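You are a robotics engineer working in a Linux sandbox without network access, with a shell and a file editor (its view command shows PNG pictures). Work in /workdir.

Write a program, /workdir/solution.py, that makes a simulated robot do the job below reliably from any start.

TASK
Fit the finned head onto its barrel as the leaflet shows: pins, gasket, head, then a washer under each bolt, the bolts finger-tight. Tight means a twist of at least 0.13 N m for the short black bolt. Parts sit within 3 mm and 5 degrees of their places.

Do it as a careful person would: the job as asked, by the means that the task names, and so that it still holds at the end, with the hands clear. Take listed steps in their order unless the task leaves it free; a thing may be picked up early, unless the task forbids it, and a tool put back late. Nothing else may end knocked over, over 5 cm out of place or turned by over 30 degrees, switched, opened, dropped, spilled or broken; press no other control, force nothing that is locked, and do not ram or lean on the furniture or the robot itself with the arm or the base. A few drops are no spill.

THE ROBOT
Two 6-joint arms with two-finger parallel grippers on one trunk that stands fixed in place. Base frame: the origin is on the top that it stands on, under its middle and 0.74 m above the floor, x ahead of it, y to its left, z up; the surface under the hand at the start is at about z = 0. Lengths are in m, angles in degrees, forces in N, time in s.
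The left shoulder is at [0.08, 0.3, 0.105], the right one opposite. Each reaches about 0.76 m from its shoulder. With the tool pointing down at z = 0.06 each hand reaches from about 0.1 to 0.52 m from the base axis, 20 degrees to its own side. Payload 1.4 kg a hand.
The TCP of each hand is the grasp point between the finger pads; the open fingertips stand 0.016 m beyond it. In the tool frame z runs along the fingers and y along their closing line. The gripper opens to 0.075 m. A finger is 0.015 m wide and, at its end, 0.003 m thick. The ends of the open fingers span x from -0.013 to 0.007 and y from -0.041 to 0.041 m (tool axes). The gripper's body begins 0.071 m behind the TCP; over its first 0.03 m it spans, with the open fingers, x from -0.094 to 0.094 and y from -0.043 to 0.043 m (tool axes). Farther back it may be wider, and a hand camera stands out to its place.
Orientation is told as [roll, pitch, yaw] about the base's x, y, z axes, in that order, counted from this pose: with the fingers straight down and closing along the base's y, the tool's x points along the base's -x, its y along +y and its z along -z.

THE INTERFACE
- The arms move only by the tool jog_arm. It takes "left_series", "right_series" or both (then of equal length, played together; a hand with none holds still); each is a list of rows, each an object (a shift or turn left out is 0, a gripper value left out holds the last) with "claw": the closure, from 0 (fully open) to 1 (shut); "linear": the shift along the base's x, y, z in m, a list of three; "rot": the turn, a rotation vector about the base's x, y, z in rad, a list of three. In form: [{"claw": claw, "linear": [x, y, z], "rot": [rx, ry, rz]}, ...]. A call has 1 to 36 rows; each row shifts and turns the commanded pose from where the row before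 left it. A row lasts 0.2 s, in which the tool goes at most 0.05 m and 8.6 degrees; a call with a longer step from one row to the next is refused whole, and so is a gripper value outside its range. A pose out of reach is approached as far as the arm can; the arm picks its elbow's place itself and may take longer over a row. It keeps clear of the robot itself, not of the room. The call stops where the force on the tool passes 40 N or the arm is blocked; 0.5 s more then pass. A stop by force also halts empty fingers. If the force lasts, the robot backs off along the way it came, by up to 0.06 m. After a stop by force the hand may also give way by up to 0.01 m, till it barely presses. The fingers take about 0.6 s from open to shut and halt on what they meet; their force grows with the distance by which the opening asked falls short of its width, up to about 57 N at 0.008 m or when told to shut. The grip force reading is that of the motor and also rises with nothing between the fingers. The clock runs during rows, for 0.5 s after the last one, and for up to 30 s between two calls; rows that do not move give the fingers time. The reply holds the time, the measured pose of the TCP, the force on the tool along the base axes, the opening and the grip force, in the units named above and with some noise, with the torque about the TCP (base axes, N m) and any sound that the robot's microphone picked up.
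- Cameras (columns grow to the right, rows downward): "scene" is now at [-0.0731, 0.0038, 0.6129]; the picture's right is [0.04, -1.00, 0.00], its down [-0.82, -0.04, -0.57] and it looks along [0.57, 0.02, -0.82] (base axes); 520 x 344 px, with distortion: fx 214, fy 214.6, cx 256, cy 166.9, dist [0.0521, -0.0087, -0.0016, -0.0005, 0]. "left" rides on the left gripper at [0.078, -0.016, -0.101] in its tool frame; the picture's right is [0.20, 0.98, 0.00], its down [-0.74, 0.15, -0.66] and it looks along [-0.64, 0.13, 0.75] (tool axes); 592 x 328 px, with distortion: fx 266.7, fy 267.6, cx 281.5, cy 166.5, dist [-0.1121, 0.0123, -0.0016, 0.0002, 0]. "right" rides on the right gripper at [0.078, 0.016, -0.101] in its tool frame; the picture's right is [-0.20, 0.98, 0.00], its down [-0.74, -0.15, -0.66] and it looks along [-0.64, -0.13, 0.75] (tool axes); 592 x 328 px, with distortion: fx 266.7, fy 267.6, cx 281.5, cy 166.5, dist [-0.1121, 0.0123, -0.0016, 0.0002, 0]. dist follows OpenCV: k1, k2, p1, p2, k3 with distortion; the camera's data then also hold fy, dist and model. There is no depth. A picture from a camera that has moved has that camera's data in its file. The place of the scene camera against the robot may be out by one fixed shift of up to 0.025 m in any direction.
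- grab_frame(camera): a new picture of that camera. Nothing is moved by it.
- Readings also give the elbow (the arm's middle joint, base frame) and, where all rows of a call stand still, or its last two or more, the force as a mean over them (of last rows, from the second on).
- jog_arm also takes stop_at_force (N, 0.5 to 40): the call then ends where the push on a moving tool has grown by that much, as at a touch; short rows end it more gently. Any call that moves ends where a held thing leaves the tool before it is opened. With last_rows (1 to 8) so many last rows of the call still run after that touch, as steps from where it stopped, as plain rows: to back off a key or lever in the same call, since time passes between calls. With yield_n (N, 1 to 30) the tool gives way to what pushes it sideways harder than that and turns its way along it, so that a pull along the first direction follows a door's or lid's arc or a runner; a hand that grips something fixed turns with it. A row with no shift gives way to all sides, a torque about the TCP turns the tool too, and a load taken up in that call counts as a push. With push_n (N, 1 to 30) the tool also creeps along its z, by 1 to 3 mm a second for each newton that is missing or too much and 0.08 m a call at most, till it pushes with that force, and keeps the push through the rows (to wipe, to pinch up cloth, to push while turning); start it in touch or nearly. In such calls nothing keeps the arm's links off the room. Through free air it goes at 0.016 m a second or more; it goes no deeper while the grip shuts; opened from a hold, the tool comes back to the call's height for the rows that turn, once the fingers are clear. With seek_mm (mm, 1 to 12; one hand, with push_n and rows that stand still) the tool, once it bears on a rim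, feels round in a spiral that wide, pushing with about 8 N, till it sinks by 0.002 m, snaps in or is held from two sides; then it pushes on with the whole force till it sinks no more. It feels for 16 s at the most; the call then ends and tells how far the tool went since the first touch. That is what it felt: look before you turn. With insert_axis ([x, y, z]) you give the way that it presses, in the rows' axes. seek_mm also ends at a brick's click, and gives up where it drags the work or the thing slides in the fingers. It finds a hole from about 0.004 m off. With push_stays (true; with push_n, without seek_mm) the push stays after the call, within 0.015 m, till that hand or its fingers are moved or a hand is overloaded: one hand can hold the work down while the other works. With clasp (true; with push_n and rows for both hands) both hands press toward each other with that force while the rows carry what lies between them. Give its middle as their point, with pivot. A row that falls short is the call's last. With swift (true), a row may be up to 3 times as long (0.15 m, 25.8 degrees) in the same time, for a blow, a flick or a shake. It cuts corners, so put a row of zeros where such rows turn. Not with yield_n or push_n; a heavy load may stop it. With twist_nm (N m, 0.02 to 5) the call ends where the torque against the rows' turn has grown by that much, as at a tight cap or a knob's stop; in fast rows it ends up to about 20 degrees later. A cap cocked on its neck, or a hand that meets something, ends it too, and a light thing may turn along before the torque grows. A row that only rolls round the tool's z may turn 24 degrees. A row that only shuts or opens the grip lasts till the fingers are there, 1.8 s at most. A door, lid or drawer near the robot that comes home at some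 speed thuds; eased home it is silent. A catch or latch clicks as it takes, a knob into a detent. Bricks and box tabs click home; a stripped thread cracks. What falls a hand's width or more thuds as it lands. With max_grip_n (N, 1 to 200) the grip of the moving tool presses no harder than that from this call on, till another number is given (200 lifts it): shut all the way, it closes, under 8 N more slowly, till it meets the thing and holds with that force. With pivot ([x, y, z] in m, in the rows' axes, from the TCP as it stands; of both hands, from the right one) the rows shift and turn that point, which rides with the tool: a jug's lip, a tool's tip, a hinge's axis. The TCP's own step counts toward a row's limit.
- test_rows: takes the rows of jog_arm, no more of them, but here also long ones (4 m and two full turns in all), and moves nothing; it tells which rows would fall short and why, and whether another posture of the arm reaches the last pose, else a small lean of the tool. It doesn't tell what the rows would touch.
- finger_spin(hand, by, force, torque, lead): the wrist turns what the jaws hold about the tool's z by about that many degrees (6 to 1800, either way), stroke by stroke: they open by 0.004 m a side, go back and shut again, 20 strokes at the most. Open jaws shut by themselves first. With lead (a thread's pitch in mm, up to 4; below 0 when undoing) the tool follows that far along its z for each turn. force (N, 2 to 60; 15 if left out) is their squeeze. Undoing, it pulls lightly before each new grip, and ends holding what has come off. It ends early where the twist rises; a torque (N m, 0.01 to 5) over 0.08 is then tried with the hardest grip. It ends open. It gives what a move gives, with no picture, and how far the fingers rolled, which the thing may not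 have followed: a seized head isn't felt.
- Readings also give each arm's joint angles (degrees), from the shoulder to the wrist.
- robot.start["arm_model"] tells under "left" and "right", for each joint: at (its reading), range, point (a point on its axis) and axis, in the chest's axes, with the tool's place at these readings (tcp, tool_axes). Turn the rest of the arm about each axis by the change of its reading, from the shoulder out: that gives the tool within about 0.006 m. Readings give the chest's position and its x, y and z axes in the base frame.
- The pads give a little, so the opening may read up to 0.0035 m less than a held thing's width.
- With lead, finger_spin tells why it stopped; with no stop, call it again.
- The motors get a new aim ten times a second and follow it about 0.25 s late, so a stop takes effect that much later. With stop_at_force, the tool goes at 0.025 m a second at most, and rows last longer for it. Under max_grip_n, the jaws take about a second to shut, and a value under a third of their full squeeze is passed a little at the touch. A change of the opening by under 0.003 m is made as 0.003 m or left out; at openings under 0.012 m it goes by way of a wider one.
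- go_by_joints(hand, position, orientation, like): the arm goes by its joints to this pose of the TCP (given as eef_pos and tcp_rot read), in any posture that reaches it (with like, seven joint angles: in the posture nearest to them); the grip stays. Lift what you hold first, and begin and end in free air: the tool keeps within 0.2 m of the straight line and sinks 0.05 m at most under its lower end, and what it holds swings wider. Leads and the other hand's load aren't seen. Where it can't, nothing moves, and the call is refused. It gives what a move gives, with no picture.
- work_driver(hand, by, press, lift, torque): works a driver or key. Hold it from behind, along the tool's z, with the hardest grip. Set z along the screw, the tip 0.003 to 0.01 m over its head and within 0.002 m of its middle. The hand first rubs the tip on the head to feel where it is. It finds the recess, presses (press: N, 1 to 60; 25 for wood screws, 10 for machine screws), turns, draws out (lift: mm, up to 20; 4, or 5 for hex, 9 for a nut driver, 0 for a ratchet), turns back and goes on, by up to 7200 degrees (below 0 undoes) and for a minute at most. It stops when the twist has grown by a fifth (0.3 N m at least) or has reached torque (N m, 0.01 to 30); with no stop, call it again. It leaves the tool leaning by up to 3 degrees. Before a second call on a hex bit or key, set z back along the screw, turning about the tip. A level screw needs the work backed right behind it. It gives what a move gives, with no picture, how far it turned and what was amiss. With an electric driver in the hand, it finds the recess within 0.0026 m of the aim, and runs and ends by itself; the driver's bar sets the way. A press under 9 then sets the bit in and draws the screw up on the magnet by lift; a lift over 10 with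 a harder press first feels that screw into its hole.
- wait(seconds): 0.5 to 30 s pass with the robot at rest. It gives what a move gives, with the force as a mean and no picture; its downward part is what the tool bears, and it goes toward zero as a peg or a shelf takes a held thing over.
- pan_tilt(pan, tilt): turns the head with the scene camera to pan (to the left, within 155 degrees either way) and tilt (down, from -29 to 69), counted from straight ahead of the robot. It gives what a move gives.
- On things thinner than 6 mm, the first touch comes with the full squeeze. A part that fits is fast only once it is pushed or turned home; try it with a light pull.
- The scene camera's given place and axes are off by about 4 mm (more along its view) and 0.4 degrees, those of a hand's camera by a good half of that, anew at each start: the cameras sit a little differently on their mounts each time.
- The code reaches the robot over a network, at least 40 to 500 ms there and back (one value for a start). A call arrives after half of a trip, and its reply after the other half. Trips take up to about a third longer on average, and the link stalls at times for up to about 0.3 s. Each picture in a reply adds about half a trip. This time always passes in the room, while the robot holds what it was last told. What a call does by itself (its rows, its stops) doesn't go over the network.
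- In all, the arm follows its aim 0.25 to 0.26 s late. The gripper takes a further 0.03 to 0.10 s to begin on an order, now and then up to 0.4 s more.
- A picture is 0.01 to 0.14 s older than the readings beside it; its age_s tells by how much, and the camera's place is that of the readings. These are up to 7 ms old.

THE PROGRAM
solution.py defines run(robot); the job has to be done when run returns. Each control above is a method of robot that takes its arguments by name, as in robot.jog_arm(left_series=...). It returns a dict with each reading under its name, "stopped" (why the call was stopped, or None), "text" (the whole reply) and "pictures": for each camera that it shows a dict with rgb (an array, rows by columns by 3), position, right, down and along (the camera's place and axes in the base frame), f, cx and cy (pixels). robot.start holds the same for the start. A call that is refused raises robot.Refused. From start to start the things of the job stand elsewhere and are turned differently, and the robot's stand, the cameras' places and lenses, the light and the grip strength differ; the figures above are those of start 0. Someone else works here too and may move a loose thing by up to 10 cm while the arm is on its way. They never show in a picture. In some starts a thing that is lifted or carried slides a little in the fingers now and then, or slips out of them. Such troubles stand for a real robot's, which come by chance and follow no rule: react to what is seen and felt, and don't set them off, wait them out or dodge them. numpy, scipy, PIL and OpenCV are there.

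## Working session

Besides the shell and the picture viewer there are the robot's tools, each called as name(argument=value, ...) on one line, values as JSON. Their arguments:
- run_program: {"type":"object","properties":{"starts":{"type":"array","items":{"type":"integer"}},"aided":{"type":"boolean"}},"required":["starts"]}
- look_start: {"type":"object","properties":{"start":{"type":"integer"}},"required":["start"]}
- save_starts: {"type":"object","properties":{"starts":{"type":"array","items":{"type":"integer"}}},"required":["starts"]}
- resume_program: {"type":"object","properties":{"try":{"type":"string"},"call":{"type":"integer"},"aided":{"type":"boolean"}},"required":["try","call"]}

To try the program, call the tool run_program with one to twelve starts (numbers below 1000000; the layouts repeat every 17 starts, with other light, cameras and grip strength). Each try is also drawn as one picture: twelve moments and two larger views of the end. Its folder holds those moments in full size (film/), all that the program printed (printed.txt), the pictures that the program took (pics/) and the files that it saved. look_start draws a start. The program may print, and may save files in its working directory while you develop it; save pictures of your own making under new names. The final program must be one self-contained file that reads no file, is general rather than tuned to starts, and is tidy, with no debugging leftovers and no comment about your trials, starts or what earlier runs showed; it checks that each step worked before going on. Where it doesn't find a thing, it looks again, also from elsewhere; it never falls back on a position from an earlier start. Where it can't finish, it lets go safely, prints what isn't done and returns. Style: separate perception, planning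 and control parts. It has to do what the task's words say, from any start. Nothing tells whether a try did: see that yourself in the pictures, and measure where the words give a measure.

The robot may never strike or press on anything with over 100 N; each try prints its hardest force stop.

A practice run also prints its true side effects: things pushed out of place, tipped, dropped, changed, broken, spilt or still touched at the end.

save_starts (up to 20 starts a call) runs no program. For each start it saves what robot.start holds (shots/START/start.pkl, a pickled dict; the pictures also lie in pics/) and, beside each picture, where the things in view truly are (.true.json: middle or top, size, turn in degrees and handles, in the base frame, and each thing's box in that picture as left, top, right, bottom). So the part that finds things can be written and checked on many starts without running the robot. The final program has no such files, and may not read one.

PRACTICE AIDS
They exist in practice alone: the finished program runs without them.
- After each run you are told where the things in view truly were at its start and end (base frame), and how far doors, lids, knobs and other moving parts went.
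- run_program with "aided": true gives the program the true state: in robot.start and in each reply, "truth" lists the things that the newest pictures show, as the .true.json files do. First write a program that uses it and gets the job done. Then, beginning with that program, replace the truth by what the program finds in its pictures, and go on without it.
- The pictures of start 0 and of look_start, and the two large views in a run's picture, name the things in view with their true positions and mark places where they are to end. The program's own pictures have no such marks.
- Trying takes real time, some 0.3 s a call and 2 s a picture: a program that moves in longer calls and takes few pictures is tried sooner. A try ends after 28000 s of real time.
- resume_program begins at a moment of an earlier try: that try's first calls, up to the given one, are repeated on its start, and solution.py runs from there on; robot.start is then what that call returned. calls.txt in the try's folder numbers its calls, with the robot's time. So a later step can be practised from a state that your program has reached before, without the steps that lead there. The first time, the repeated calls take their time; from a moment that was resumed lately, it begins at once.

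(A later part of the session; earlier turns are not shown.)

```bash
cd /workdir/dev; cat m/i_job.py
```

```text
# ---------------------------------------------------------------- control: the job

GRIP_FORCE = {"pin": 35, "gasket": 35, "head": 200, "washer": 22, "bolt": 45}
# How many millimetres from its mark a part may be when it is lowered, and where else it is tried if it doesn't go in.
AIM_SLACK = {"pin": 0.6, "gasket": 0.5, "head": 0.5, "washer": 0.6, "bolt": 0.6}
OTHER_AIMS = np.array([(0, 0), (0, 0), (1.3, 0), (-1.3, 0), (0, 1.3), (0, -1.3)]) * MM
EMPTY_WIDTH, WIDTH_SLACK, SPIN_GRIP, WASHER_SHORT = 0.004, 0.0034, 25, 0.0006
# The twists that tell of a bolt's coming home and that prove it tight in spite of the joints' friction,
# and the turn by which its thread is used up.
RISING_TWIST, TIGHT_TWIST, USUAL_TURN = 0.125, 0.3, 1700


class Job(Workplace):
    """Fits the parts one by one, and checks each."""

    def __init__(self, robot):
        super().__init__(robot)
        self.tried, self.taken_from, self.watching_from = {}, None, None
        self.turned = [0] * len(BOLT_HOLES)

    # -- taking a part

    def is_on_stack(self, part):
        return self.bench.is_over_stack(part.middle)

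    def plan(self, name, seat, tried):
        """The loose part that is easiest to bring to a seat, and the plan for it."""
        goal, plans = self.bench["barrel"].pose @ seat, []
        for part in [part for part in self.bench.all(name) if self.is_on_stack(part)] or self.bench.all(name):
            planners = [GripPlanner(arm, name, goal, self.obstacles(arm, [part], PARKED), tried)
                        for arm in self.nearer_first(part.pose[:3, 3])]
            plans.append((part, planners))
        searches = [(part, functools.partial(planner.transfer, part.pose)) for part, planners in plans for planner in planners]
        searches += [(part, functools.partial(planner.detour, part.pose, onward))
                     for part, planners in plans for planner in planners for onward in planners]
        best, limit = None, 25
        for part, search_under in searches:
            plan = search_under(limit)
            if plan:
                best, limit = (part, plan), plan.cost - 0.3
        if best is None:
            self.lose(plans[0][0])
            raise Trouble(f"no grip reaches the {name}")
        say('PLAN', name, best[1].arm.side, 'cost %.1f' % best[1].cost, 'detour' * (best[1].rest is not None), 'at', best[0].middle * 1e3, 'tilt %.0f -> %.0f' % tuple(np.arcsin(-(p @ best[1].grip.pose)[2, 0]) / DEG for p in (best[1].start, best[1].goal)))  # DEV
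        return best

    def look_again(self, part, pictures):
        """Where pictures from close by show a loose part to be now, or None."""
        if part.name in FRONTS:
            shape, leeway = self.bench.shape(part), spread(4, 1.5)
            fit = track(pictures, part.pose, shape, leeway, (8, 6, 4, 3, 2, 2))
            fit = fit if fit.score > 0.7 else locate(pictures[-1], [part.pose], shape, 40)
            say('   look', part.name, 'score %.2f shown %.2f' % (fit.score, fit.shown), untwist(inv(part.pose) @ fit.pose) / U6)  # DEV
            return fit.pose if fit.score > 0.6 and fit.shown > 0.25 else None
        core, others = place(part.pose, CORES[part.name]), self.bench.blocks([part])
        pictures = [picture for picture in pictures if in_sight(picture.pose[:3, 3], core, others).mean() > 0.3]
        if not pictures:     # it is hidden, so only the fingers can tell
            say('   hidden')  # DEV
            return part.pose
        found = PartFinder(part.name, pictures, self.bench, self.is_on_stack(part)).confirm(part.pose)
        return found and found.pose

    def lose(self, part):
        """Notes that a part isn't where it was taken to be."""
        self.bench.things.remove(part)
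        self.bench.disproved.append(part)
        if part.trust > 0.75:
            self.last_seen[part.name] = part.middle

    def approach(self, part, plan):
        """Brings the open hand round a part, looking twice on the way; tells whether the plan still holds."""
        arm, grip, pictures = plan.arm, plan.grip, []
        landmarks = [thing for thing in self.bench.all(*LANDMARKS[:1 if self.is_on_stack(part) else None]) if thing is not part]
        back = plan.start[:3, 2] if part.name == "gasket" else Z     # a gasket may lean on something
        self.go(arm, arm.kin.solve(shift(*HOVER * back) @ plan.start @ grip.open_pose, 0.5), width=max(grip.opening, 0.045))
        for height in (0.022, 0):
            pictures.append(self.aligned_picture(arm, landmarks)[0])
            pose = self.look_again(part, pictures)
            if pose is None:
                self.withdraw(arm)
                self.lose(part)
                raise Trouble(f"a {part.name} isn't where it was")
            part.pose = pose
            start = min(like_poses(part.name, pose), key=lambda p: norm(p - plan.start))
            change, plan.start = gap(plan.start, start), start
            if norm(change[:3]) > 0.005 or norm(change[3:]) > 10 * DEG:
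                self.withdraw(arm)
                return False
            hand = start @ grip.open_pose
            if height:
                arm.slide(shift(*height * back) @ hand, 0.3, width=grip.opening)
        arm.settle(shift(*(arm.pose - hand)[:3, 3] @ back * back) @ hand, slack=1.2, height_slack=4, twist_slack=3, rounds=4)
        arm.slide(hand)
        if norm(gap(hand, arm.pose)[:3]) < 0.009:
            arm.settle(hand, slack=1.0, height_slack=0.9, twist_slack=3, rounds=4)
        say('   at grip', gap(hand, arm.pose) / U6, 'F', arm.force)  # DEV
        if norm(gap(hand, arm.pose)[:3]) > 0.0045:
            raise Trouble(f"the hand doesn't get to the {part.name}")
        return True

    def take(self, part, plan):
        arm, grip = plan.arm, plan.grip
        if grip in FLAT_GRIPS:
            arm.lower(0.003)
            say('   touched down', gap(plan.start @ grip.pose, arm.pose) / U6, 'F', arm.force)  # DEV
        arm.grip(0, GRIP_FORCE[part.name])
        if part.name == "washer" and arm.width > grip.width + WIDTH_SLACK / 2:     # it has caught the boss as well
            arm.grip(grip.opening)
            arm.settle(shift(0, 0, 0.0013) @ arm.pose, slack=1.2, height_slack=0.5, rounds=4)
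            arm.grip(0, GRIP_FORCE[part.name])
        say('   gripped', arm.width)  # DEV
        if abs(arm.width - grip.width) > WIDTH_SLACK:
            arm.grip(grip.opening)
            self.withdraw(arm)
            self.lose(part)
            raise Trouble(f"the fingers didn't close on the {part.name} as planned")
        self.bench.things.remove(part)
        self.calibration.forget(part)
        offset = place(inv(arm.pose) @ plan.start @ grip.pose, PINCH) - PINCH
        plan.held = part.pose = shift(offset[0], 0, offset[2]) @ inv(grip.pose)
        arm.part, part.trust, self.taken_from = part, 1.0, plan.start
        arm.rise(HOVER)
        self.check_hold(arm)

    @staticmethod
    def check_hold(arm):
        if arm.width < EMPTY_WIDTH:
            raise Trouble(f"the {arm.part.name} has slipped out of the fingers")

    def let_go(self, arm, opening, height=0.0):
        """Opens the hand; the part counts as missing till it is seen again."""
        part, arm.part = arm.part, None
        part.pose = arm.pose @ part.pose
        self.last_seen[part.name] = part.middle
        arm.rest()
        arm.grip(opening)
        if height:
            arm.rise(height)
        return part

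    def set_down(self, arm, hand, opening):
        """Carries the part in hand to where it rests when the hand has a certain pose, and lets go of it."""
        self.go(arm, arm.kin.solve(shift(0, 0, HOVER) @ hand, 0))
        self.check_hold(arm)
        self.aligned_picture(arm, self.bench.all(*LANDMARKS), [block.corners() for block in arm.part.blocks(arm.pose)])
        arm.slide(shift(0, 0, 0.006) @ hand)
        arm.settle(shift(0, 0, 0.006) @ hand, slack=1.5, rounds=3)
        arm.lower(0.009)
        return self.let_go(arm, opening, HOVER)

    def lay_down(self, plan):
        """Lays the part in hand on the free spot of a detour."""
        part = self.set_down(plan.arm, plan.goal @ inv(plan.held), plan.grip.opening)
        part.pose = shift(*(part.middle - Thing(part.name, plan.rest).middle)[:2]) @ plan.rest
        self.bench.things.append(part)

    def fetch(self, name, seat, tried):
        """Takes a part in hand in such a way that it can be fitted; gives the plan."""
        for _ in range(6):
            part, plan = self.plan(name, seat, tried)
            tried.append(plan)
            if self.approach(part, plan):
                self.take(part, plan)
                if plan.rest is None:
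                    return plan
                self.lay_down(plan)
            tried.pop()
        raise Trouble(f"no hold was got on a {name}")

    # -- fitting it

    def post_watcher(self, arm, hand):
        """Sets the other arm's camera where it will see the part in hand over the stack, across this hand's own view.

        Where there is no room for it, the part is fitted without.
        """
        watcher, part = arm.partner, arm.part
        postures = [arm.kin.solve(shift(0, 0, up) @ hand, 0) for up in (0, 0.025)]
        marks = place(hand @ part.pose, marks_of(part.name)[:None if part.name in FRONTS else 3])
        own_eye, here = place(hand, arm.kin.mount[:3, 3]), watcher.kin.true(watcher.q) @ watcher.kin.mount

        def liking(camera):
            rays = unit((marks.mean(0) - [camera[:3, 3], own_eye]) * (1, 1, 0))
            return (part.name not in FRONTS) * abs(np.cross(*rays)[2]) + 0.12 * np.allclose(camera, here)

        def allowed(q):
            return all(min(self.apart(watcher, q, other_q), self.apart(arm, other_q, q)) > 0.022 for other_q in postures)
        cover = arm_blocks(arm.kin, postures[0], arm.width) + self.bench.blocks()
        drawn_back = arm.kin.solve(shift(*0.08 * unit((arm.kin.base - hand[:3, 3])[:2]), 0.03) @ hand)
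        for waiting in (arm.q, drawn_back, PARKED):
            if waiting is drawn_back and (waiting is None or self.room(arm).round_all(waiting) < 0.02):
                continue
            say('   waiting', waiting) if waiting is drawn_back or waiting is PARKED else 0  # DEV
            with contextlib.suppress(NoRoom):
                self.go(arm, waiting)
                hulls = arm.hulls() + [block.corners() for block in part.blocks(arm.pose)]
                self.view_stack(watcher, marks, cover, hulls, liking, allowed)
                self.watching_from = watcher.q
                return

    def stack_pictures(self, arm, part):
        """The picture that a hand takes of a part over the stack, and the other hand's if that is watching."""
        watcher, hulls = arm.partner, [block.corners() for block in part.blocks()]
        pictures = [arm.picture() if part.name in FRONTS else self.aligned_picture(arm, [self.bench["barrel"]], hulls)[0]]
        if self.watching_from is not None and np.abs(watcher.q - self.watching_from).max() < 3:
            body = [block.corners() for block in arm_blocks(arm.kin, arm.q, arm.width)[4:6]]
            pictures.append(watcher.picture().without(arm.hulls() + body))
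        return pictures

    def measure(self, plan, fit_part=True):
        """Sets the hand's pose right by the stack, and finds how the part sits in the hand."""
        arm, part = plan.arm, plan.arm.part
        self.check_hold(arm)
        pictures = self.stack_pictures(arm, Thing(part.name, arm.pose @ part.pose))
        if not fit_part:
            return
        shape, first = self.bench.shape(Thing(part.name, arm.pose @ plan.held)), pictures[:1 if part.name in FRONTS else 2]
        fit = fit_in_hand(first, arm.pose, plan.held, shape)
        if fit.score < 0.6:
            slipped = fit_slipped(first, arm.pose, plan.held, shape)
            say('   slipped?', 'support %.2f -> %.2f' % (fit.support, slipped.support), untwist(inv(plan.held) @ slipped.pose) / U6)  # DEV
            if slipped.support > fit.support + 0.12:
                fit, plan.held = slipped, slipped.pose
        if fit.score < (0.5 if part.name in FRONTS else 0.28):
            raise Trouble(f"the {part.name} isn't seen in the hand")
        if part.name in FRONTS:
            say('   own fit %.2f %.2f' % (fit.score, fit.shown), untwist(inv(plan.held) @ fit.pose) / U6)  # DEV
            plan.held = fit.pose
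            fit = track(pictures[-1:], arm.pose @ fit.pose, shape, spread(1.5, 0.4), (4, 3, 2, 2))
            fit.pose = inv(arm.pose) @ fit.pose
        part.pose = fit.pose if fit.score > 0.5 else plan.held
        say('   measure', part.name, 'score %.2f shown %.2f' % (fit.score, fit.shown), untwist(inv(plan.held) @ fit.pose) / U6, dev_miss(Thing(part.name, arm.pose @ part.pose)))  # DEV

    def line_up(self, plan, mark):
        """Brings the part to a mark over its seat, by what the cameras see."""
        arm, part = plan.arm, plan.arm.part
        slack = AIM_SLACK[part.name]
        for _ in range(5):
            if not arm.settle(mark @ inv(part.pose), part.pose[:3, 3], slack, 1.2, 0.45 if part.name in FRONTS else 6):
                arm.lower(-0.003)
                mark = shift(0, 0, 0.001) @ mark
            self.measure(plan, fit_part=part.name != "pin")
            miss = gap(arm.pose @ part.pose, mark) / spread(1, 1)
            say('   miss', miss, dev_miss(Thing(part.name, arm.pose @ part.pose)))  # DEV
            if norm(miss[:2]) < slack + 0.15 and abs(miss[2]) < 2 and norm(miss[3:5]) < 2 and (part.name not in FRONTS or abs(miss[5]) < 0.6):
                return
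        if norm(miss[:2]) > 2:
            raise Trouble(f"the {part.name} can't be brought over its seat")

    @staticmethod
    def bring_down(plan):
        """Lowers the part in hand into its seat, feeling for the way where it catches; tells whether it is in."""
        arm, part = plan.arm, plan.arm.part
        entry, release = FITTING[part.name]

        def height():
            return (arm.pose @ part.pose - plan.goal)[2, 3]

        def aside():
            return norm((arm.pose @ part.pose - plan.goal)[:2, 3])

        def is_in():
            return height() < max(release + 0.0035, entry - 0.009) and aside() < 0.007
        is_bolt = part.name == "bolt"
        if is_bolt:     # step by step, since it drags its washer along if it is pressed down beside the hole
            arm.lower(height() - entry + 0.007)
            say('   entered to %.1f' % (height() * 1e3), 'F', arm.force, (arm.pose @ part.pose - plan.goal)[:2, 3] * 1e3)  # DEV
            if height() > entry - 0.003:
                return False
            arm.lower(0.007)
            say('   further to %.1f' % (height() * 1e3), 'F', arm.force, (arm.pose @ part.pose - plan.goal)[:2, 3] * 1e3)  # DEV
        if not is_bolt or is_in():
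            arm.lower(height() - max(release, entry - 0.014) + 0.0035)
            say('   lowered to %.1f' % (height() * 1e3), 'F', arm.force, (arm.pose @ part.pose - plan.goal)[:2, 3] * 1e3, arm.width)  # DEV
        for _ in range(2):
            if part.name != "gasket" and not is_in() and aside() < (0.003 if is_bolt else 0.005):
                arm.feel_for_hole()
                say('   sought to %.1f' % (height() * 1e3), (arm.pose @ part.pose - plan.goal)[:2, 3] * 1e3, arm.width)  # DEV
        if not is_in():
            return False
        if height() > release + 0.0035:
            arm.rise(release - height())
        return True

    def fit_in(self, plan, hole):
        """Carries the part in hand to its seat, lowers it in and lets go."""
        arm, part = plan.arm, plan.arm.part
        entry = FITTING[part.name][0]

        def hand(height):
            return shift(0, 0, entry + height) @ plan.goal @ inv(part.pose)
        self.watching_from = None
        if part.name != "washer":
            self.post_watcher(arm, hand(0.004))
        self.go(arm, arm.kin.solve(hand(0.022), 0), speed=0.5 if part.name == "head" else 0.7)
        for aside in OTHER_AIMS:
            self.measure(plan)
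            dev_fault(part.name)  # DEV
            overhang = -place(inv(part.pose), np.vstack(both_fingers(FINGER_EDGE, arm.width)))[:, 2].min()
            height = max(0.0035, 0.0026 + overhang) if part.name == "washer" else 0.0035
            arm.slide(hand(height + 0.001))
            mark = plan.goal @ shift(*aside, entry + height)
            if part.name == "washer":
                say('   height %.1f' % (height * 1e3))  # DEV
                mark[:2, 3] += WASHER_SHORT * unit((arm.pose @ arm.kin.mount - mark)[:2, 3])
                mark[:2, 3] += DEV.get('off', 0) * unit(RANDOM.normal(size=2)) * (len(self.tried.get(("washer", hole), [])) < 2)  # DEV
            if part.name == "bolt": mark[:2, 3] += DEV.get('boff', 0) * unit(RANDOM.normal(size=2)) * (DEV.setdefault(('b', hole), part) is part and not DEV.get(('c', hole))); DEV['c', hole] = 1  # DEV
            self.line_up(plan, mark)
            if part.name == "washer" or self.bring_down(plan):
                return self.let_go(arm, plan.grip.opening, 0.04)
            arm.rise((hand(0.022) - arm.pose)[2, 3])
            if part.name == "bolt":
                self.follow_washer(plan, hole)
        raise Trouble(f"the {part.name} doesn't go in")

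    def follow_washer(self, plan, hole):
        """Aims the bolt in hand anew at its washer, which it may have pushed."""
        washer, seat = self.fitted("washer", hole), self.seat("washer", hole)
        pose = find_on_stack(self.stack_pictures(plan.arm, Thing("bolt", plan.arm.pose @ plan.arm.part.pose)), "washer", seat)
        if not is_seated("washer", pose, seat):
            raise Trouble("a washer has been pushed aside")
        washer.pose = shift(*(inv(seat) @ pose)[:2, 3]) @ SEATS["washer"][hole]
        plan.goal[:2, 3] = pose[:2, 3]

    def seat(self, name, hole):
        return self.bench["barrel"].pose @ SEATS[name][hole]

    def accept(self, name, hole, pose):
        """Counts a part as fitted if it has been seen on its seat; tells whether it has."""
        if not is_seated(name, pose, self.seat(name, hole)):
            return False
        aside = (inv(self.seat(name, hole)) @ pose)[:2, 3] * (name == "washer")
        self.bench["barrel"].fitted.append(Thing(name, shift(*aside) @ SEATS[name][hole]))
        return True

    def glance_at_seat(self, arm, name, hole):
        """Tells whether the cameras, from where they are, see a part on its seat."""
        pictures = self.stack_pictures(arm, Thing(name, self.seat(name, hole)))
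        return self.accept(name, hole, find_on_stack(pictures[-1:] if name in FRONTS else pictures, name, self.seat(name, hole)))

    def look_at_seat(self, name, hole):
        """Tells whether a part is on its seat, as seen from two sides; notes one that is elsewhere on the stack."""
        pictures = self.seat_pictures(Thing(name, self.seat(name, hole)))
        pose = find_on_stack(pictures, name, self.seat(name, hole))
        if self.accept(name, hole, pose):
            return True
        if pose is not None:
            self.bench.things.append(Thing(name, pose))
        elif name not in FRONTS:
            self.note_parts(name, pictures, self.bench["barrel"].pose[:3, 3], 0.065, on_stack=True)
        return False

    # -- mishaps

    def withdraw(self, arm):
        """Lifts a hand clear of what is round it."""
        for _ in range(3):
            if self.room(arm).round_all(arm.q) > 0.012:
                return
            try:
                arm.rise(0.03)
            except Trouble:
                arm.travel([Room.lifted(arm.q, 5)])

    def put_away(self, arm):
        """Sets the part in hand down where it was taken from or, if that was a rack's hole, on a free spot."""
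        part = arm.part
        hands = [self.taken_from @ inv(part.pose)] if part.name not in RACK_HOLES or lies(self.taken_from) else []
        for spot, _ in GripPlanner(arm, part.name, None, self.obstacles(arm)).free_spots() if part.name not in FRONTS else []:
            hand = turn(2, azimuth(arm.kin, spot) - azimuth(arm.kin, arm.pose[:3, 3])) @ arm.pose
            points = np.vstack([*(block.corners() for block in part.blocks(hand)), place(hand, FINGER_EDGE)])
            hands.append(shift(*spot - np.r_[place(hand, PINCH)[:2], points[:, 2].min()]) @ hand)
        hand = next((hand for hand in hands if all(arm.kin.solve(shift(0, 0, up) @ hand, 1) is not None for up in (0, HOVER))), None)
        if hand is None:
            raise Trouble(f"there is no place to put the {part.name} down")
        rest = hand @ part.pose
        self.set_down(arm, hand, min(arm.width + 0.012, OPEN_WIDTH))
        if part.name not in FRONTS:
            self.bench.things.append(Thing(part.name, rest))

    def recover(self):
        """Frees the hands after a mishap."""
        for arm in self.arms:
            if arm.part:
                arm.rest()
            if arm.part and arm.width < EMPTY_WIDTH:
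                self.let_go(arm, 0.02)
            elif not arm.part and arm.is_shut:
                arm.grip(arm.width + 0.012)
            self.withdraw(arm)
            if arm.part:
                self.put_away(arm)
        if self.doubts_barrel:
            self.doubts_barrel = False
            self.find_barrel_again()

    # -- one part after the other

    def fitted(self, name, hole):
        return min((part for part in self.bench["barrel"].fitted if part.name == name),
                   key=lambda part: norm((part.pose - SEATS[name][hole])[:3, 3]))

    def aim_for(self, name, hole):
        """Where a part is brought down: a bolt has to pass its washer, which may lie a little aside."""
        aside = (self.fitted("washer", hole).pose - SEATS[name][hole])[:2, 3] if name == "bolt" else np.zeros(2)
        return shift(*aside - unit(aside) * min(norm(aside) / 2, 0.0006)) @ SEATS[name][hole]

    def check_washer(self, hole):
        """Sets a washer right again if a bolt has pushed it aside."""
        self.bench["barrel"].fitted.remove(self.fitted("washer", hole))
        self.last_seen["washer"] = self.seat("washer", hole)[:3, 3]
        self.persist(self.fit_part, "washer", hole, tries=5)

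    def fit_part(self, name, hole):
        """Makes one try at fitting a part."""
        tried = self.tried.setdefault((name, hole), [])
        if self.missing(name) and self.bench.is_over_stack(self.last_seen[name]) and self.look_at_seat(name, hole):
            return
        if self.missing(name):
            (self.search_for_plate if name in FRONTS else self.search_for)(name)
        if name == "bolt" and tried and not any(map(self.is_on_stack, self.bench.all(name))):
            self.check_washer(hole)
        plan = self.fetch(name, self.aim_for(name, hole), tried)
        self.fit_in(plan, hole)
        if not (self.glance_at_seat(plan.arm, name, hole) or self.look_at_seat(name, hole)):
            raise Trouble(f"the {name} isn't on its seat")

    # -- turning the bolts

    def plan_strokes(self, bolt, top):
        """The arm that turns a bolt best, its hand's lean, and the headings at which each stroke begins and ends."""
        barrel = self.bench["barrel"]
        barrel.fitted.remove(bolt)
        plans = [(*spinning(arm.kin, self.obstacles(arm, other_at=PARKED), top), arm) for arm in self.arms]
        barrel.fitted.append(bolt)
        cost, *strokes, arm = min(plans, key=lambda plan: plan[0])
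        if not strokes:
            raise Failure("no arm can turn a bolt")
        say('SPIN', arm.side, 'cost %.1f' % cost, strokes[0], strokes[1] - strokes[2])  # DEV
        return arm, *strokes

    def tighten(self, hole):
        """Turns a bolt down stroke by stroke; near the end of its thread, each stroke feels for the twist."""
        barrel, bolt = self.bench["barrel"], self.fitted("bolt", hole)
        tight = shift(0, 0, -LOOSE_BOLT_RISE) @ SEATS["bolt"][hole]
        top = place(barrel.pose @ tight, BOLT_LENGTH * Z)
        arm, lean, first, last = self.plan_strokes(bolt, top)

        def hand(heading, up=0.0):
            return spin_pose(top + Z * (up + max(LOOSE_BOLT_RISE - self.turned[hole] / 360 * THREAD_LEAD, 0)), heading, lean)

        def stroke(step):
            return [arm.solve(hand(heading)) for heading in np.linspace(first, last, round((first - last) / step) + 1)]
        self.park(arm.partner)
        self.go(arm, arm.kin.solve(hand(first, 0.03), 0), width=SPIN_OPENING)
        self.doubts_barrel = not self.aligned_picture(arm, [barrel])[1]
        arm.slide(hand(first))
        near_end = self.turned[hole] > 0
        while True:
            arm.settle(hand(first), slack=2.5, height_slack=2, twist_slack=8, rounds=3)
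            if near_end and self.feels_tight(arm, stroke(6)):
                break
            self.turned[hole] += first - last
            if not near_end:
                arm.sweep(stroke(15), 0, SPIN_GRIP)
            say('   stroke', '%.0f' % self.turned[hole], 'w', arm.width, 'Tz', arm.torque[2], (place(arm.pose, PINCH) - place(hand(last), PINCH)) * 1e3, 'F', arm.force)  # DEV
            if not self.holds_bolt(arm):
                raise Trouble("the fingers don't hold the bolt's head")
            if self.turned[hole] > 2 * USUAL_TURN:
                self.turned[hole] = 0
                raise Trouble("a bolt doesn't get tight")
            near_end = arm.torque[2] > RISING_TWIST or self.turned[hole] + first - last > USUAL_TURN
            arm.sweep(stroke(15)[::-1], SPIN_OPENING)
        arm.grip(SPIN_OPENING)
        arm.rise(0.04)
        bolt.pose = tight
        down = Thing("bolt", barrel.pose @ tight)
        if (stands_proud(self.stack_pictures(arm, down), down.pose)
                and stands_proud(self.seat_pictures(Thing("bolt", shift(0, 0, 0.015) @ down.pose)), down.pose)):
            raise Trouble("a bolt is stuck before it is down")

    @staticmethod
    def holds_bolt(arm):
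        return 0.013 < arm.width < 0.022

    def feels_tight(self, arm, way):
        """Turns a bolt in small steps with a firm grip; tells whether the twist rises as at a tight bolt."""
        arm.grip(0, GRIP_FORCE["bolt"])
        for last, q in zip(way, way[1:]):
            arm.run([arm.dragging(q, q - last)] * 2)
            say('      twist', arm.torque[2], arm.width)  # DEV
            if arm.torque[2] > TIGHT_TWIST and self.holds_bolt(arm):
                arm.rest()
                return True
        return False

    # -- the whole job

    def persist(self, step, *arguments, tries=3):
        """Tries a step till it works."""
        for attempt in range(tries):
            try:
                if attempt:
                    self.recover()
                return step(*arguments)
            except Failure:
                raise
            except Exception as trouble:
                print(f"trying again, because {trouble}")
                dev_retry(True)  # DEV
        raise Failure("it went wrong again and again")

    def clear_hands(self):
        """Lets go of all, and takes the hands out of the way."""
        self.recover()
        for arm in self.arms:
            self.park(arm)


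def run(robot):
    job = Job(robot)
    steps = [("look at the hands", job.look_at_hands), ("find the parts", lambda: job.persist(job.survey))]
    steps += [(f"fit {name} {hole + 1}", functools.partial(job.persist, job.fit_part, name, hole, tries=10))
              for name in ("pin", "gasket", "head", "washer", "bolt") for hole in range(len(SEATS[name]))]
    steps += [(f"tighten bolt {hole + 1}", functools.partial(job.persist, job.tighten, hole, tries=5)) for hole in (0, 2, 1, 3)]
    try:
        while steps:
            steps[0][1]()
            steps.pop(0)
    except Exception as failure:
        print(f"giving up, because {failure}")
    try:
        job.persist(job.clear_hands)
    except Failure:
        steps.append(("clear the hands", None))
    print("not done: " + ", ".join(name for name, _ in steps) if steps else "the job is done")
```

```bash
cd /workdir/dev; cat m/h_work.py
```

```text
# ---------------------------------------------------------------- control: moving about and looking

LANDMARKS = ("barrel", "gasket", "head", "gasket board", "bolt board")
SMALL_THINGS_LAYER = Block.on(np.eye(4), 0.3, 0, 0, 0.07, 1, 1)


class Workplace:
    """Both arms at the table: leads them about, and finds out with their cameras what is where."""

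    def __init__(self, robot):
        self.robot = robot
        self.arms = [Arm(robot, side) for side in ("left", "right")]
        self.arms[0].partner, self.arms[1].partner = self.arms[::-1]
        self.calibration = Calibration([arm.kin for arm in self.arms])
        self.bench, self.scene_offset, self.posts = Bench(), np.zeros(3), {}
        self.last_seen, self.doubts_barrel = {}, False

    def nearer_first(self, point):
        return sorted(self.arms, key=lambda arm: norm(point - arm.kin.base))

    def obstacles(self, arm, but=(), other_at=None):
        other = arm.partner
        return [TABLE, MAST, *arm_blocks(other.kin, other.q if other_at is None else other_at, other.width, ARMS_APART),
                *self.bench.blocks(but)]

    def room(self, arm, width=0.0):
        load = arm.part and np.vstack([block.corners() for block in arm.part.blocks()])
        return Room(arm.kin, [*self.obstacles(arm), SMALL_THINGS_LAYER], max(arm.width, width), load)

    def apart(self, arm, q, other_q):
        """How much room an arm has from the other one."""
        other = arm.partner
        return Room(arm.kin, arm_blocks(other.kin, other_q, other.width, ARMS_APART), arm.width).round_all(q)

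    def go(self, arm, q, **options):
        """Leads an arm through free air; sends the other one to its rest if that is in the way."""
        if np.abs(q - arm.q).max() < 1.5:
            return
        other, width = arm.partner, max(arm.width, options.get("width") or 0)
        if other.part is None and self.apart(arm, q, other.q) < 0.015:
            self.park(other)
        try:
            way = self.room(arm, width).route(arm.q, q)
        except NoRoom:
            if other.part is None and np.abs(other.q - PARKED).max() > 5:
                other.travel(self.room(other).route(other.q, PARKED, thorough=True))
            way = self.room(arm, width).route(arm.q, q, thorough=True)
        arm.travel(way, **options)

    def park(self, arm):
        self.go(arm, PARKED)

    def aligned_picture(self, arm, things, hulls=()):
        """A picture by which the hand's pose has been set right against known things, and whether that worked."""
        picture = arm.picture()
        leeway = spread(2, 0.4) if things == [self.bench["barrel"]] else spread(0.8, 0.2)
        correction = self.bench.register(picture.without(hulls), things, leeway)
        if correction is not None:
            picture.pose, arm.fix = correction @ picture.pose, correction @ arm.fix
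        return picture, correction is not None

    # -- the large things

    def scene_pictures(self):
        for pan, tilt in ((0, 55), (25, 60), (-25, 60), (0, 42)):
            self.robot.pan_tilt(pan=pan, tilt=tilt)
            picture = Picture(self.robot.grab_frame(camera="scene")["pictures"]["scene"])
            picture.pose = shift(*self.scene_offset) @ picture.pose
            yield picture

    def find_from_afar(self, names):
        """Finds large things roughly with the scene camera, whose place is set right by what is known."""
        poses, shapes = {}, {**SHAPES, **{thing.name: thing.outline for thing in self.bench.things}}
        for picture in self.scene_pictures():
            known = [thing for thing in self.bench.all(*LANDMARKS) if thing.name not in names]
            if known:
                correction = self.bench.register(picture, known, spread(6, 0.4))
                picture.pose = picture.pose if correction is None else correction @ picture.pose
            elif "barrel" not in poses:
                barrel = find_large(picture, "barrel", shapes["barrel"], poses)
                self.scene_offset[2] = 0 if barrel is None else DECK_Z - barrel[2, 3]
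                picture.pose = shift(*self.scene_offset) @ picture.pose
            for name in names:
                pose = None if name in poses else find_large(picture, name, shapes[name], poses)
                if pose is not None:
                    poses[name] = upright(*pose[:2, 3], LEVELS[name], yaw_of(pose))
            if len(poses) == len(names):
                return poses
        raise Trouble("not found: " + ", ".join(name for name in names if name not in poses))

    def fit_large(self, picture, thing):
        shape = self.bench.shape(thing)
        if self.calibration.count(kin=picture.kin) < 2:
            return locate(picture, [thing.pose], shape, 56)
        fit = track([picture], thing.pose, shape, spread(3, 0.7), (5, 4, 3, 2, 2))
        if fit.score > 0.75 and self.calibration.count(thing=thing):
            return fit
        poses = [thing.pose @ turn(2, yaw) for yaw in (-4, -2, 0, 2, 4)]
        anew = locate_level(picture, poses, shape, 28, spread((10, 10, 3), (0.7, 0.7, 3)))
        return anew if anew.score > fit.score + 0.05 else fit

    def sight(self, picture, things):
        """Fits the large things that a hand's picture shows; gives those that were found."""
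        found = []
        for thing in things:
            eye, others = picture.pose[:3, 3], self.bench.blocks([thing])
            edges = place(thing.pose, thing.outline(place(inv(thing.pose), eye))[:, :3])
            least = 0.35 if "board" in thing.name else 0.5
            if norm(eye - thing.pose[:3, 3]) > 0.42 or view_of(picture, picture.pose, edges, others).mean() < least:
                continue
            fit = self.fit_large(picture, thing)
            fit.score < 0.7 and say(thing.name, 'score %.2f shown %.2f' % (fit.score, fit.shown), untwist(inv(thing.pose) @ fit.pose) / U6)  # DEV
            if fit.score > 0.6 and fit.shown > 0.3:
                self.calibration.add(picture, thing, fit)
                found.append(thing)
                self.check_front(picture, thing, fit)
        return found

    def check_front(self, picture, thing, fit):
        if thing.name in FRONTS and not thing.fitted:
            exact = copy.copy(picture)
            exact.pose = thing.pose @ inv(self.calibration.sightings[-1][3])
            thing.front_evidence += front_evidence(exact, thing, self.bench.blocks([thing]))
            if thing.front_evidence < 0:
                self.calibration.turn_round(thing)

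    def go_to_best(self, arm, views, merit, wanted, allowed=lambda q: True):
        """Takes the hand's camera to the best of some viewpoints that has room."""
        room = self.room(arm)
        ranked = [q for q, _ in sorted(views, key=lambda v: np.abs(v[0] - arm.q).max() / 4000 - merit(*v))]
        for need in (wanted, 0.7 * wanted):
            for q in itertools.islice((q for q in ranked if room.round_all(q) > need and allowed(q)), 4):
                try:
                    way = room.route(arm.q, q, need)
                except NoRoom:
                    continue
                if np.abs(q - arm.q).max() > 1:
                    arm.travel(way)
                return
        raise NoRoom("no place to look from")

    def calibrate(self, arm):
        """Looks at the barrel from several postures, which shows how the arm differs from its readings."""
        barrel, pictures = self.bench["barrel"], []
        deck = place(barrel.pose, DECK_OUTLINE[::6, :3])
        views = [(q, camera) for q, camera in viewpoints(arm.kin, [barrel.pose[:3, 3]], (0.17, 0.27), (-10, 30))
                 if unit(camera[:3, 3] - barrel.pose[:3, 3])[2] > 0.6 and view_of(arm.lens, camera, deck, []).mean() > 0.9]
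        for _ in range(6):
            first = not pictures
            self.go_to_best(arm, views, lambda q, _: self.calibration.gain(arm.kin, q, barrel) / 16
                            - first * norm(q[4:] - (90, 0)) / 300, (0.06, 0.04, 0.03)[len(pictures)])
            picture = arm.picture()
            views = [view for view in views if np.abs(view[0] - arm.q).max() > 10]
            if self.sight(picture, [barrel]):
                self.scene_offset[:2] = (barrel.pose - barrel.first_pose)[:2, 3]
                for thing in self.bench.things:
                    if not self.calibration.count(thing=thing):
                        thing.pose = shift(*self.scene_offset[:2]) @ thing.first_pose
                if not first:
                    self.sight(picture, self.bench.all(*LANDMARKS[1:]))
                pictures.append(picture)
            if len(pictures) == 3:
                return pictures
        raise Trouble(f"the {arm.side} hand's camera doesn't find the barrel")

    def make_sure_of_front(self, thing):
        """Looks at a thing from further sides till it is plain which way its front points."""
        for arm in self.nearer_first(thing.pose[:3, 3]) * 2:
            if thing.front_evidence > 0.45 and self.calibration.count(thing=thing):
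                return
            others = self.bench.blocks([thing])
            edges = place(thing.pose, thing.outline(Z)[::5, :3])

            def merit(_, camera):
                fronts = [front_view(arm.lens, camera, thing.pose @ turn(2, yaw), thing.name, others) for yaw in (0, 180)]
                return max(fronts) + 2 * min(view_of(arm.lens, camera, edges, others).mean(), 0.8)
            self.park(arm.partner)
            views = [view for view in viewpoints(arm.kin, [edges.mean(0)], (0.17, 0.3), (-10, 45))
                     if np.abs(view[0] - arm.q).max() > 15]
            self.go_to_best(arm, views, merit, 0.03)
            self.sight(arm.picture(), self.bench.all(*LANDMARKS))
        if thing.front_evidence < 0.15:
            raise Trouble(f"the front of the {thing.name} can't be made out")

    def find_barrel_again(self):
        """Finds the barrel if it isn't where it was; it keeps what has been fitted to it."""
        for arm in self.arms:
            self.park(arm)
        old, pose = self.bench["barrel"], self.find_from_afar(["barrel"])["barrel"]
        if norm((pose - old.pose)[:2, 3]) > 0.01:
            barrel = Thing("barrel", min((pose, pose @ turn(2, 180)), key=lambda p: norm(p - old.pose)))
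            barrel.fitted, barrel.front_evidence, self.posts = old.fitted, bool(old.fitted), {}
            self.bench.things[self.bench.things.index(old)] = barrel
            self.make_sure_of_front(barrel)

    def search_for_plate(self, name):
        """Looks for the gasket or the head: round where it was last, then wherever the scene camera sees its colour."""
        def spots():
            yield self.last_seen[name]
            for arm in self.arms:
                self.park(arm)
            yield from [spot for picture in self.scene_pictures() for spot in patches(picture, *PAINTS[name])[:1]]
        for spot in spots():
            arm = self.nearer_first(spot)[0]
            self.park(arm.partner)
            with self.bench.supposing(Thing(name, self.bench["barrel"].pose @ SEATS[name][0])):
                pictures = self.comb(arm, shift(*spot[:2]), (0.04, 0.04), 3)
            self.align(pictures)
            pose = find_aslant(pictures, name)
            if pose is not None:
                self.bench.things.append(Thing(name, pose))
                return self.make_sure_of_front(self.bench[name])
        raise Trouble(f"the {name} isn't found")

    def view_stack(self, arm, marks, cover, hulls=(), liking=lambda camera: 0, allowed=lambda q: True, aligning=True):
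        """A picture from a place where the hand's camera sees some points on or over the stack, and the stack to align it by."""
        barrel = self.bench["barrel"]
        stack, others = place(barrel.pose, barrel.outline(Z)[::8, :3]), self.bench.blocks([barrel]) * aligning
        if arm not in self.posts:
            self.posts[arm] = list(viewpoints(arm.kin, [barrel.pose[:3, 3] + 0.03 * Z], (0.16, 0.42), (-15, 55), 2500, 150))

        def shown(camera):
            return view_of(arm.lens, camera, marks, cover).mean(), view_of(arm.lens, camera, stack, others).mean()

        def merit(_, camera):
            sight = marks.mean(0) - camera[:3, 3]
            return (2 * np.minimum(shown(camera), (1, 0.85)).sum() - 4 * max(norm(sight), 0.17)
                    - 2 * abs(unit(sight)[2] + 0.65) + liking(camera))
        views = self.posts[arm] + [(arm.q, arm.kin.true(arm.q) @ arm.kin.mount)]
        views = [(q, camera) for q, camera in views if min(shown(camera)) > 0.35]
        for _ in range(3):
            self.go_to_best(arm, views, merit, 0.03, allowed)
            picture, aligned = self.aligned_picture(arm, [barrel], hulls) if aligning else (arm.picture(), True)
            if aligned:
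                say('   view merit %.2f' % merit(0, picture.pose), 'sight', marks.mean(0) - picture.pose[:3, 3])  # DEV
                return picture
            views = [view for view in views if np.abs(view[0] - arm.q).max() > 20]
        self.doubts_barrel = True
        raise Trouble("the barrel isn't where it was")

    def seat_pictures(self, part):
        """Pictures from two sides of a place on the stack where a part may be."""
        marks, cover = place(part.pose, marks_of(part.name)), self.bench.blocks()
        marks = marks[np.min([block.distance(marks) for block in cover], 0) > 0]
        arm, pictures = self.nearer_first(part.middle)[0], []

        def liking(camera):
            return sum(2 * min(norm((camera - picture.pose)[:3, 3]) / 0.15, 1) for picture in pictures)
        with self.bench.supposing(part):
            self.park(arm.partner)
            for _ in range(2):
                pictures.append(self.view_stack(arm, marks, cover, liking=liking, aligning=part.name not in FRONTS))
        return pictures

    # -- the small parts

    def comb(self, arm, middle, half, count, pictures=(), calibrating=False):
        """Takes pictures till the table round a place has been seen from several sides."""
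        grid = box_corners(*[np.arange(-h - 0.1, h + 0.101, 0.02) for h in half], [0])
        weights = np.exp(-norm(np.maximum(np.abs(grid[:, :2]) - half, 0), axis=1) / 0.08)
        spots, blocks, pictures = place(middle, grid), self.bench.blocks(), list(pictures)
        tops = heights([block for thing in self.bench.all(*LANDMARKS) for block in thing.blocks()], spots)
        spots[:, 2] = tops + 0.012
        weights = weights * within_reach(spots) * np.where(tops > 0.037, 3, 1) * (tops < 0.0385)
        spots, weights = spots[weights > 0], weights[weights > 0]
        coverage = Coverage(spots, weights, blocks)
        views = list(viewpoints(arm.kin, spots[weights > 0.5 * min(weights.max(), 1)], (0.2, 0.3), (-25, 15)))
        for picture in pictures:
            coverage.add(picture)
        for _ in range(count):
            self.go_to_best(arm, views, lambda _, camera: coverage.gain(arm.lens, camera), 0.03)
            pictures.append(arm.picture())
            if calibrating:
                self.sight(pictures[-1], self.bench.all(*LANDMARKS))
            coverage.add(pictures[-1])
        return pictures

    def align(self, pictures):
        for picture in pictures:
            picture.pose = picture.kin.true(picture.q) @ picture.kin.mount
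            correction = self.bench.register(picture, self.bench.all(*LANDMARKS), spread(1.2, 0.3))
            picture.pose = picture.pose if correction is None else correction @ picture.pose

    def missing(self, name):
        """How many parts of a kind are neither fitted nor known to lie somewhere."""
        return len(SEATS[name]) - len(self.bench.known(name))

    def note_parts(self, name, pictures, middle, radius, on_stack=False, doubt=0.0):
        """Adds the parts that some pictures show round a place to what is known.

        The doubt counts against each metre that a part would have gone from where one was last.
        """
        for part in PartFinder(name, pictures, self.bench, on_stack).find(middle, radius):
            part.trust -= 0.1 * sum(overlap(part, other) for other in self.bench.disproved if other.name == name)
            part.trust -= doubt * max(norm((part.middle - self.last_seen[name])[:2]) - 0.15, 0)
            rivals = self.bench.known(name) + self.bench.all("washer", "bolt") * (name == "pin")
            say('   candidate', name, '%.2f' % part.trust, part.middle * 1e3, 'L' * bool(lies(part.pose)), dev_miss(part)) if part.trust > 0.6 else None  # DEV
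            if part.trust > SURE and self.missing(name) and not any(overlap(part, other) for other in rivals):
                self.bench.things.append(part)

    def search_for(self, name):
        """Looks for missing small parts: round where one was last, then all over the table."""
        wanted, last_seen = self.missing(name), self.last_seen[name] * (1, 1, 0)
        tiles = sorted(box_corners((0.3, 0.46), (-0.42, -0.21, 0, 0.21, 0.42), [0]), key=lambda p: norm(p - last_seen))
        for doubt, middle in itertools.product((0.6, 0.0), [last_seen] * 2 + tiles):
            arm = self.nearer_first(middle)[0]
            self.park(arm.partner)
            pictures = self.comb(arm, shift(*middle), (0.09, 0.09), 4)
            self.align(pictures)
            self.note_parts(name, pictures, middle, 0.2, doubt=doubt)
            if self.missing(name) < wanted:
                return
        raise Failure(f"a {name} is nowhere to be found")

    def look_at_hands(self):
        """Finds how the cameras sit on the hands, and takes the arms out of the scene camera's view."""
        for arm in self.arms:
            self.calibration.see_fingers(arm.kin, arm.picture(self.robot.start["pictures"][arm.side]), arm.width)
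            arm.travel([PARKED])
            self.calibration.see_fingers(arm.kin, arm.picture(), arm.width)
            arm.grip(0.026)
            arm.picture()

    def survey(self):
        """Calibrates the arms and finds everything."""
        for arm in self.arms:
            self.park(arm)
        self.scene_offset, self.posts = np.zeros(3), {}
        poses = self.find_from_afar(list(LEVELS))
        self.bench.things = [Thing(name, poses[name]) for name in LEVELS]
        pictures = {}
        for arm, name in zip(self.arms, ("gasket board", "bolt board")):
            seen = self.calibrate(arm)
            pictures[name] = self.comb(arm, self.bench[name].pose, BODIES[name][0][4:], 6, seen, calibrating=True)
            self.park(arm)
            if not self.calibration.count(thing=self.bench[name]):
                raise Trouble(f"the hand's camera doesn't find the {name}")
        self.bench["leaflet"].pose = self.find_from_afar(["leaflet"])["leaflet"]
        for board, names in (("gasket board", ["pin"]), ("bolt board", ["washer", "bolt"])):
            self.align(pictures[board])
            for name in names:
                self.last_seen[name] = self.bench[board].pose[:3, 3]
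                self.note_parts(name, pictures[board], self.last_seen[name], 0.26)
        for name in FRONTS:
            self.make_sure_of_front(self.bench[name])
```

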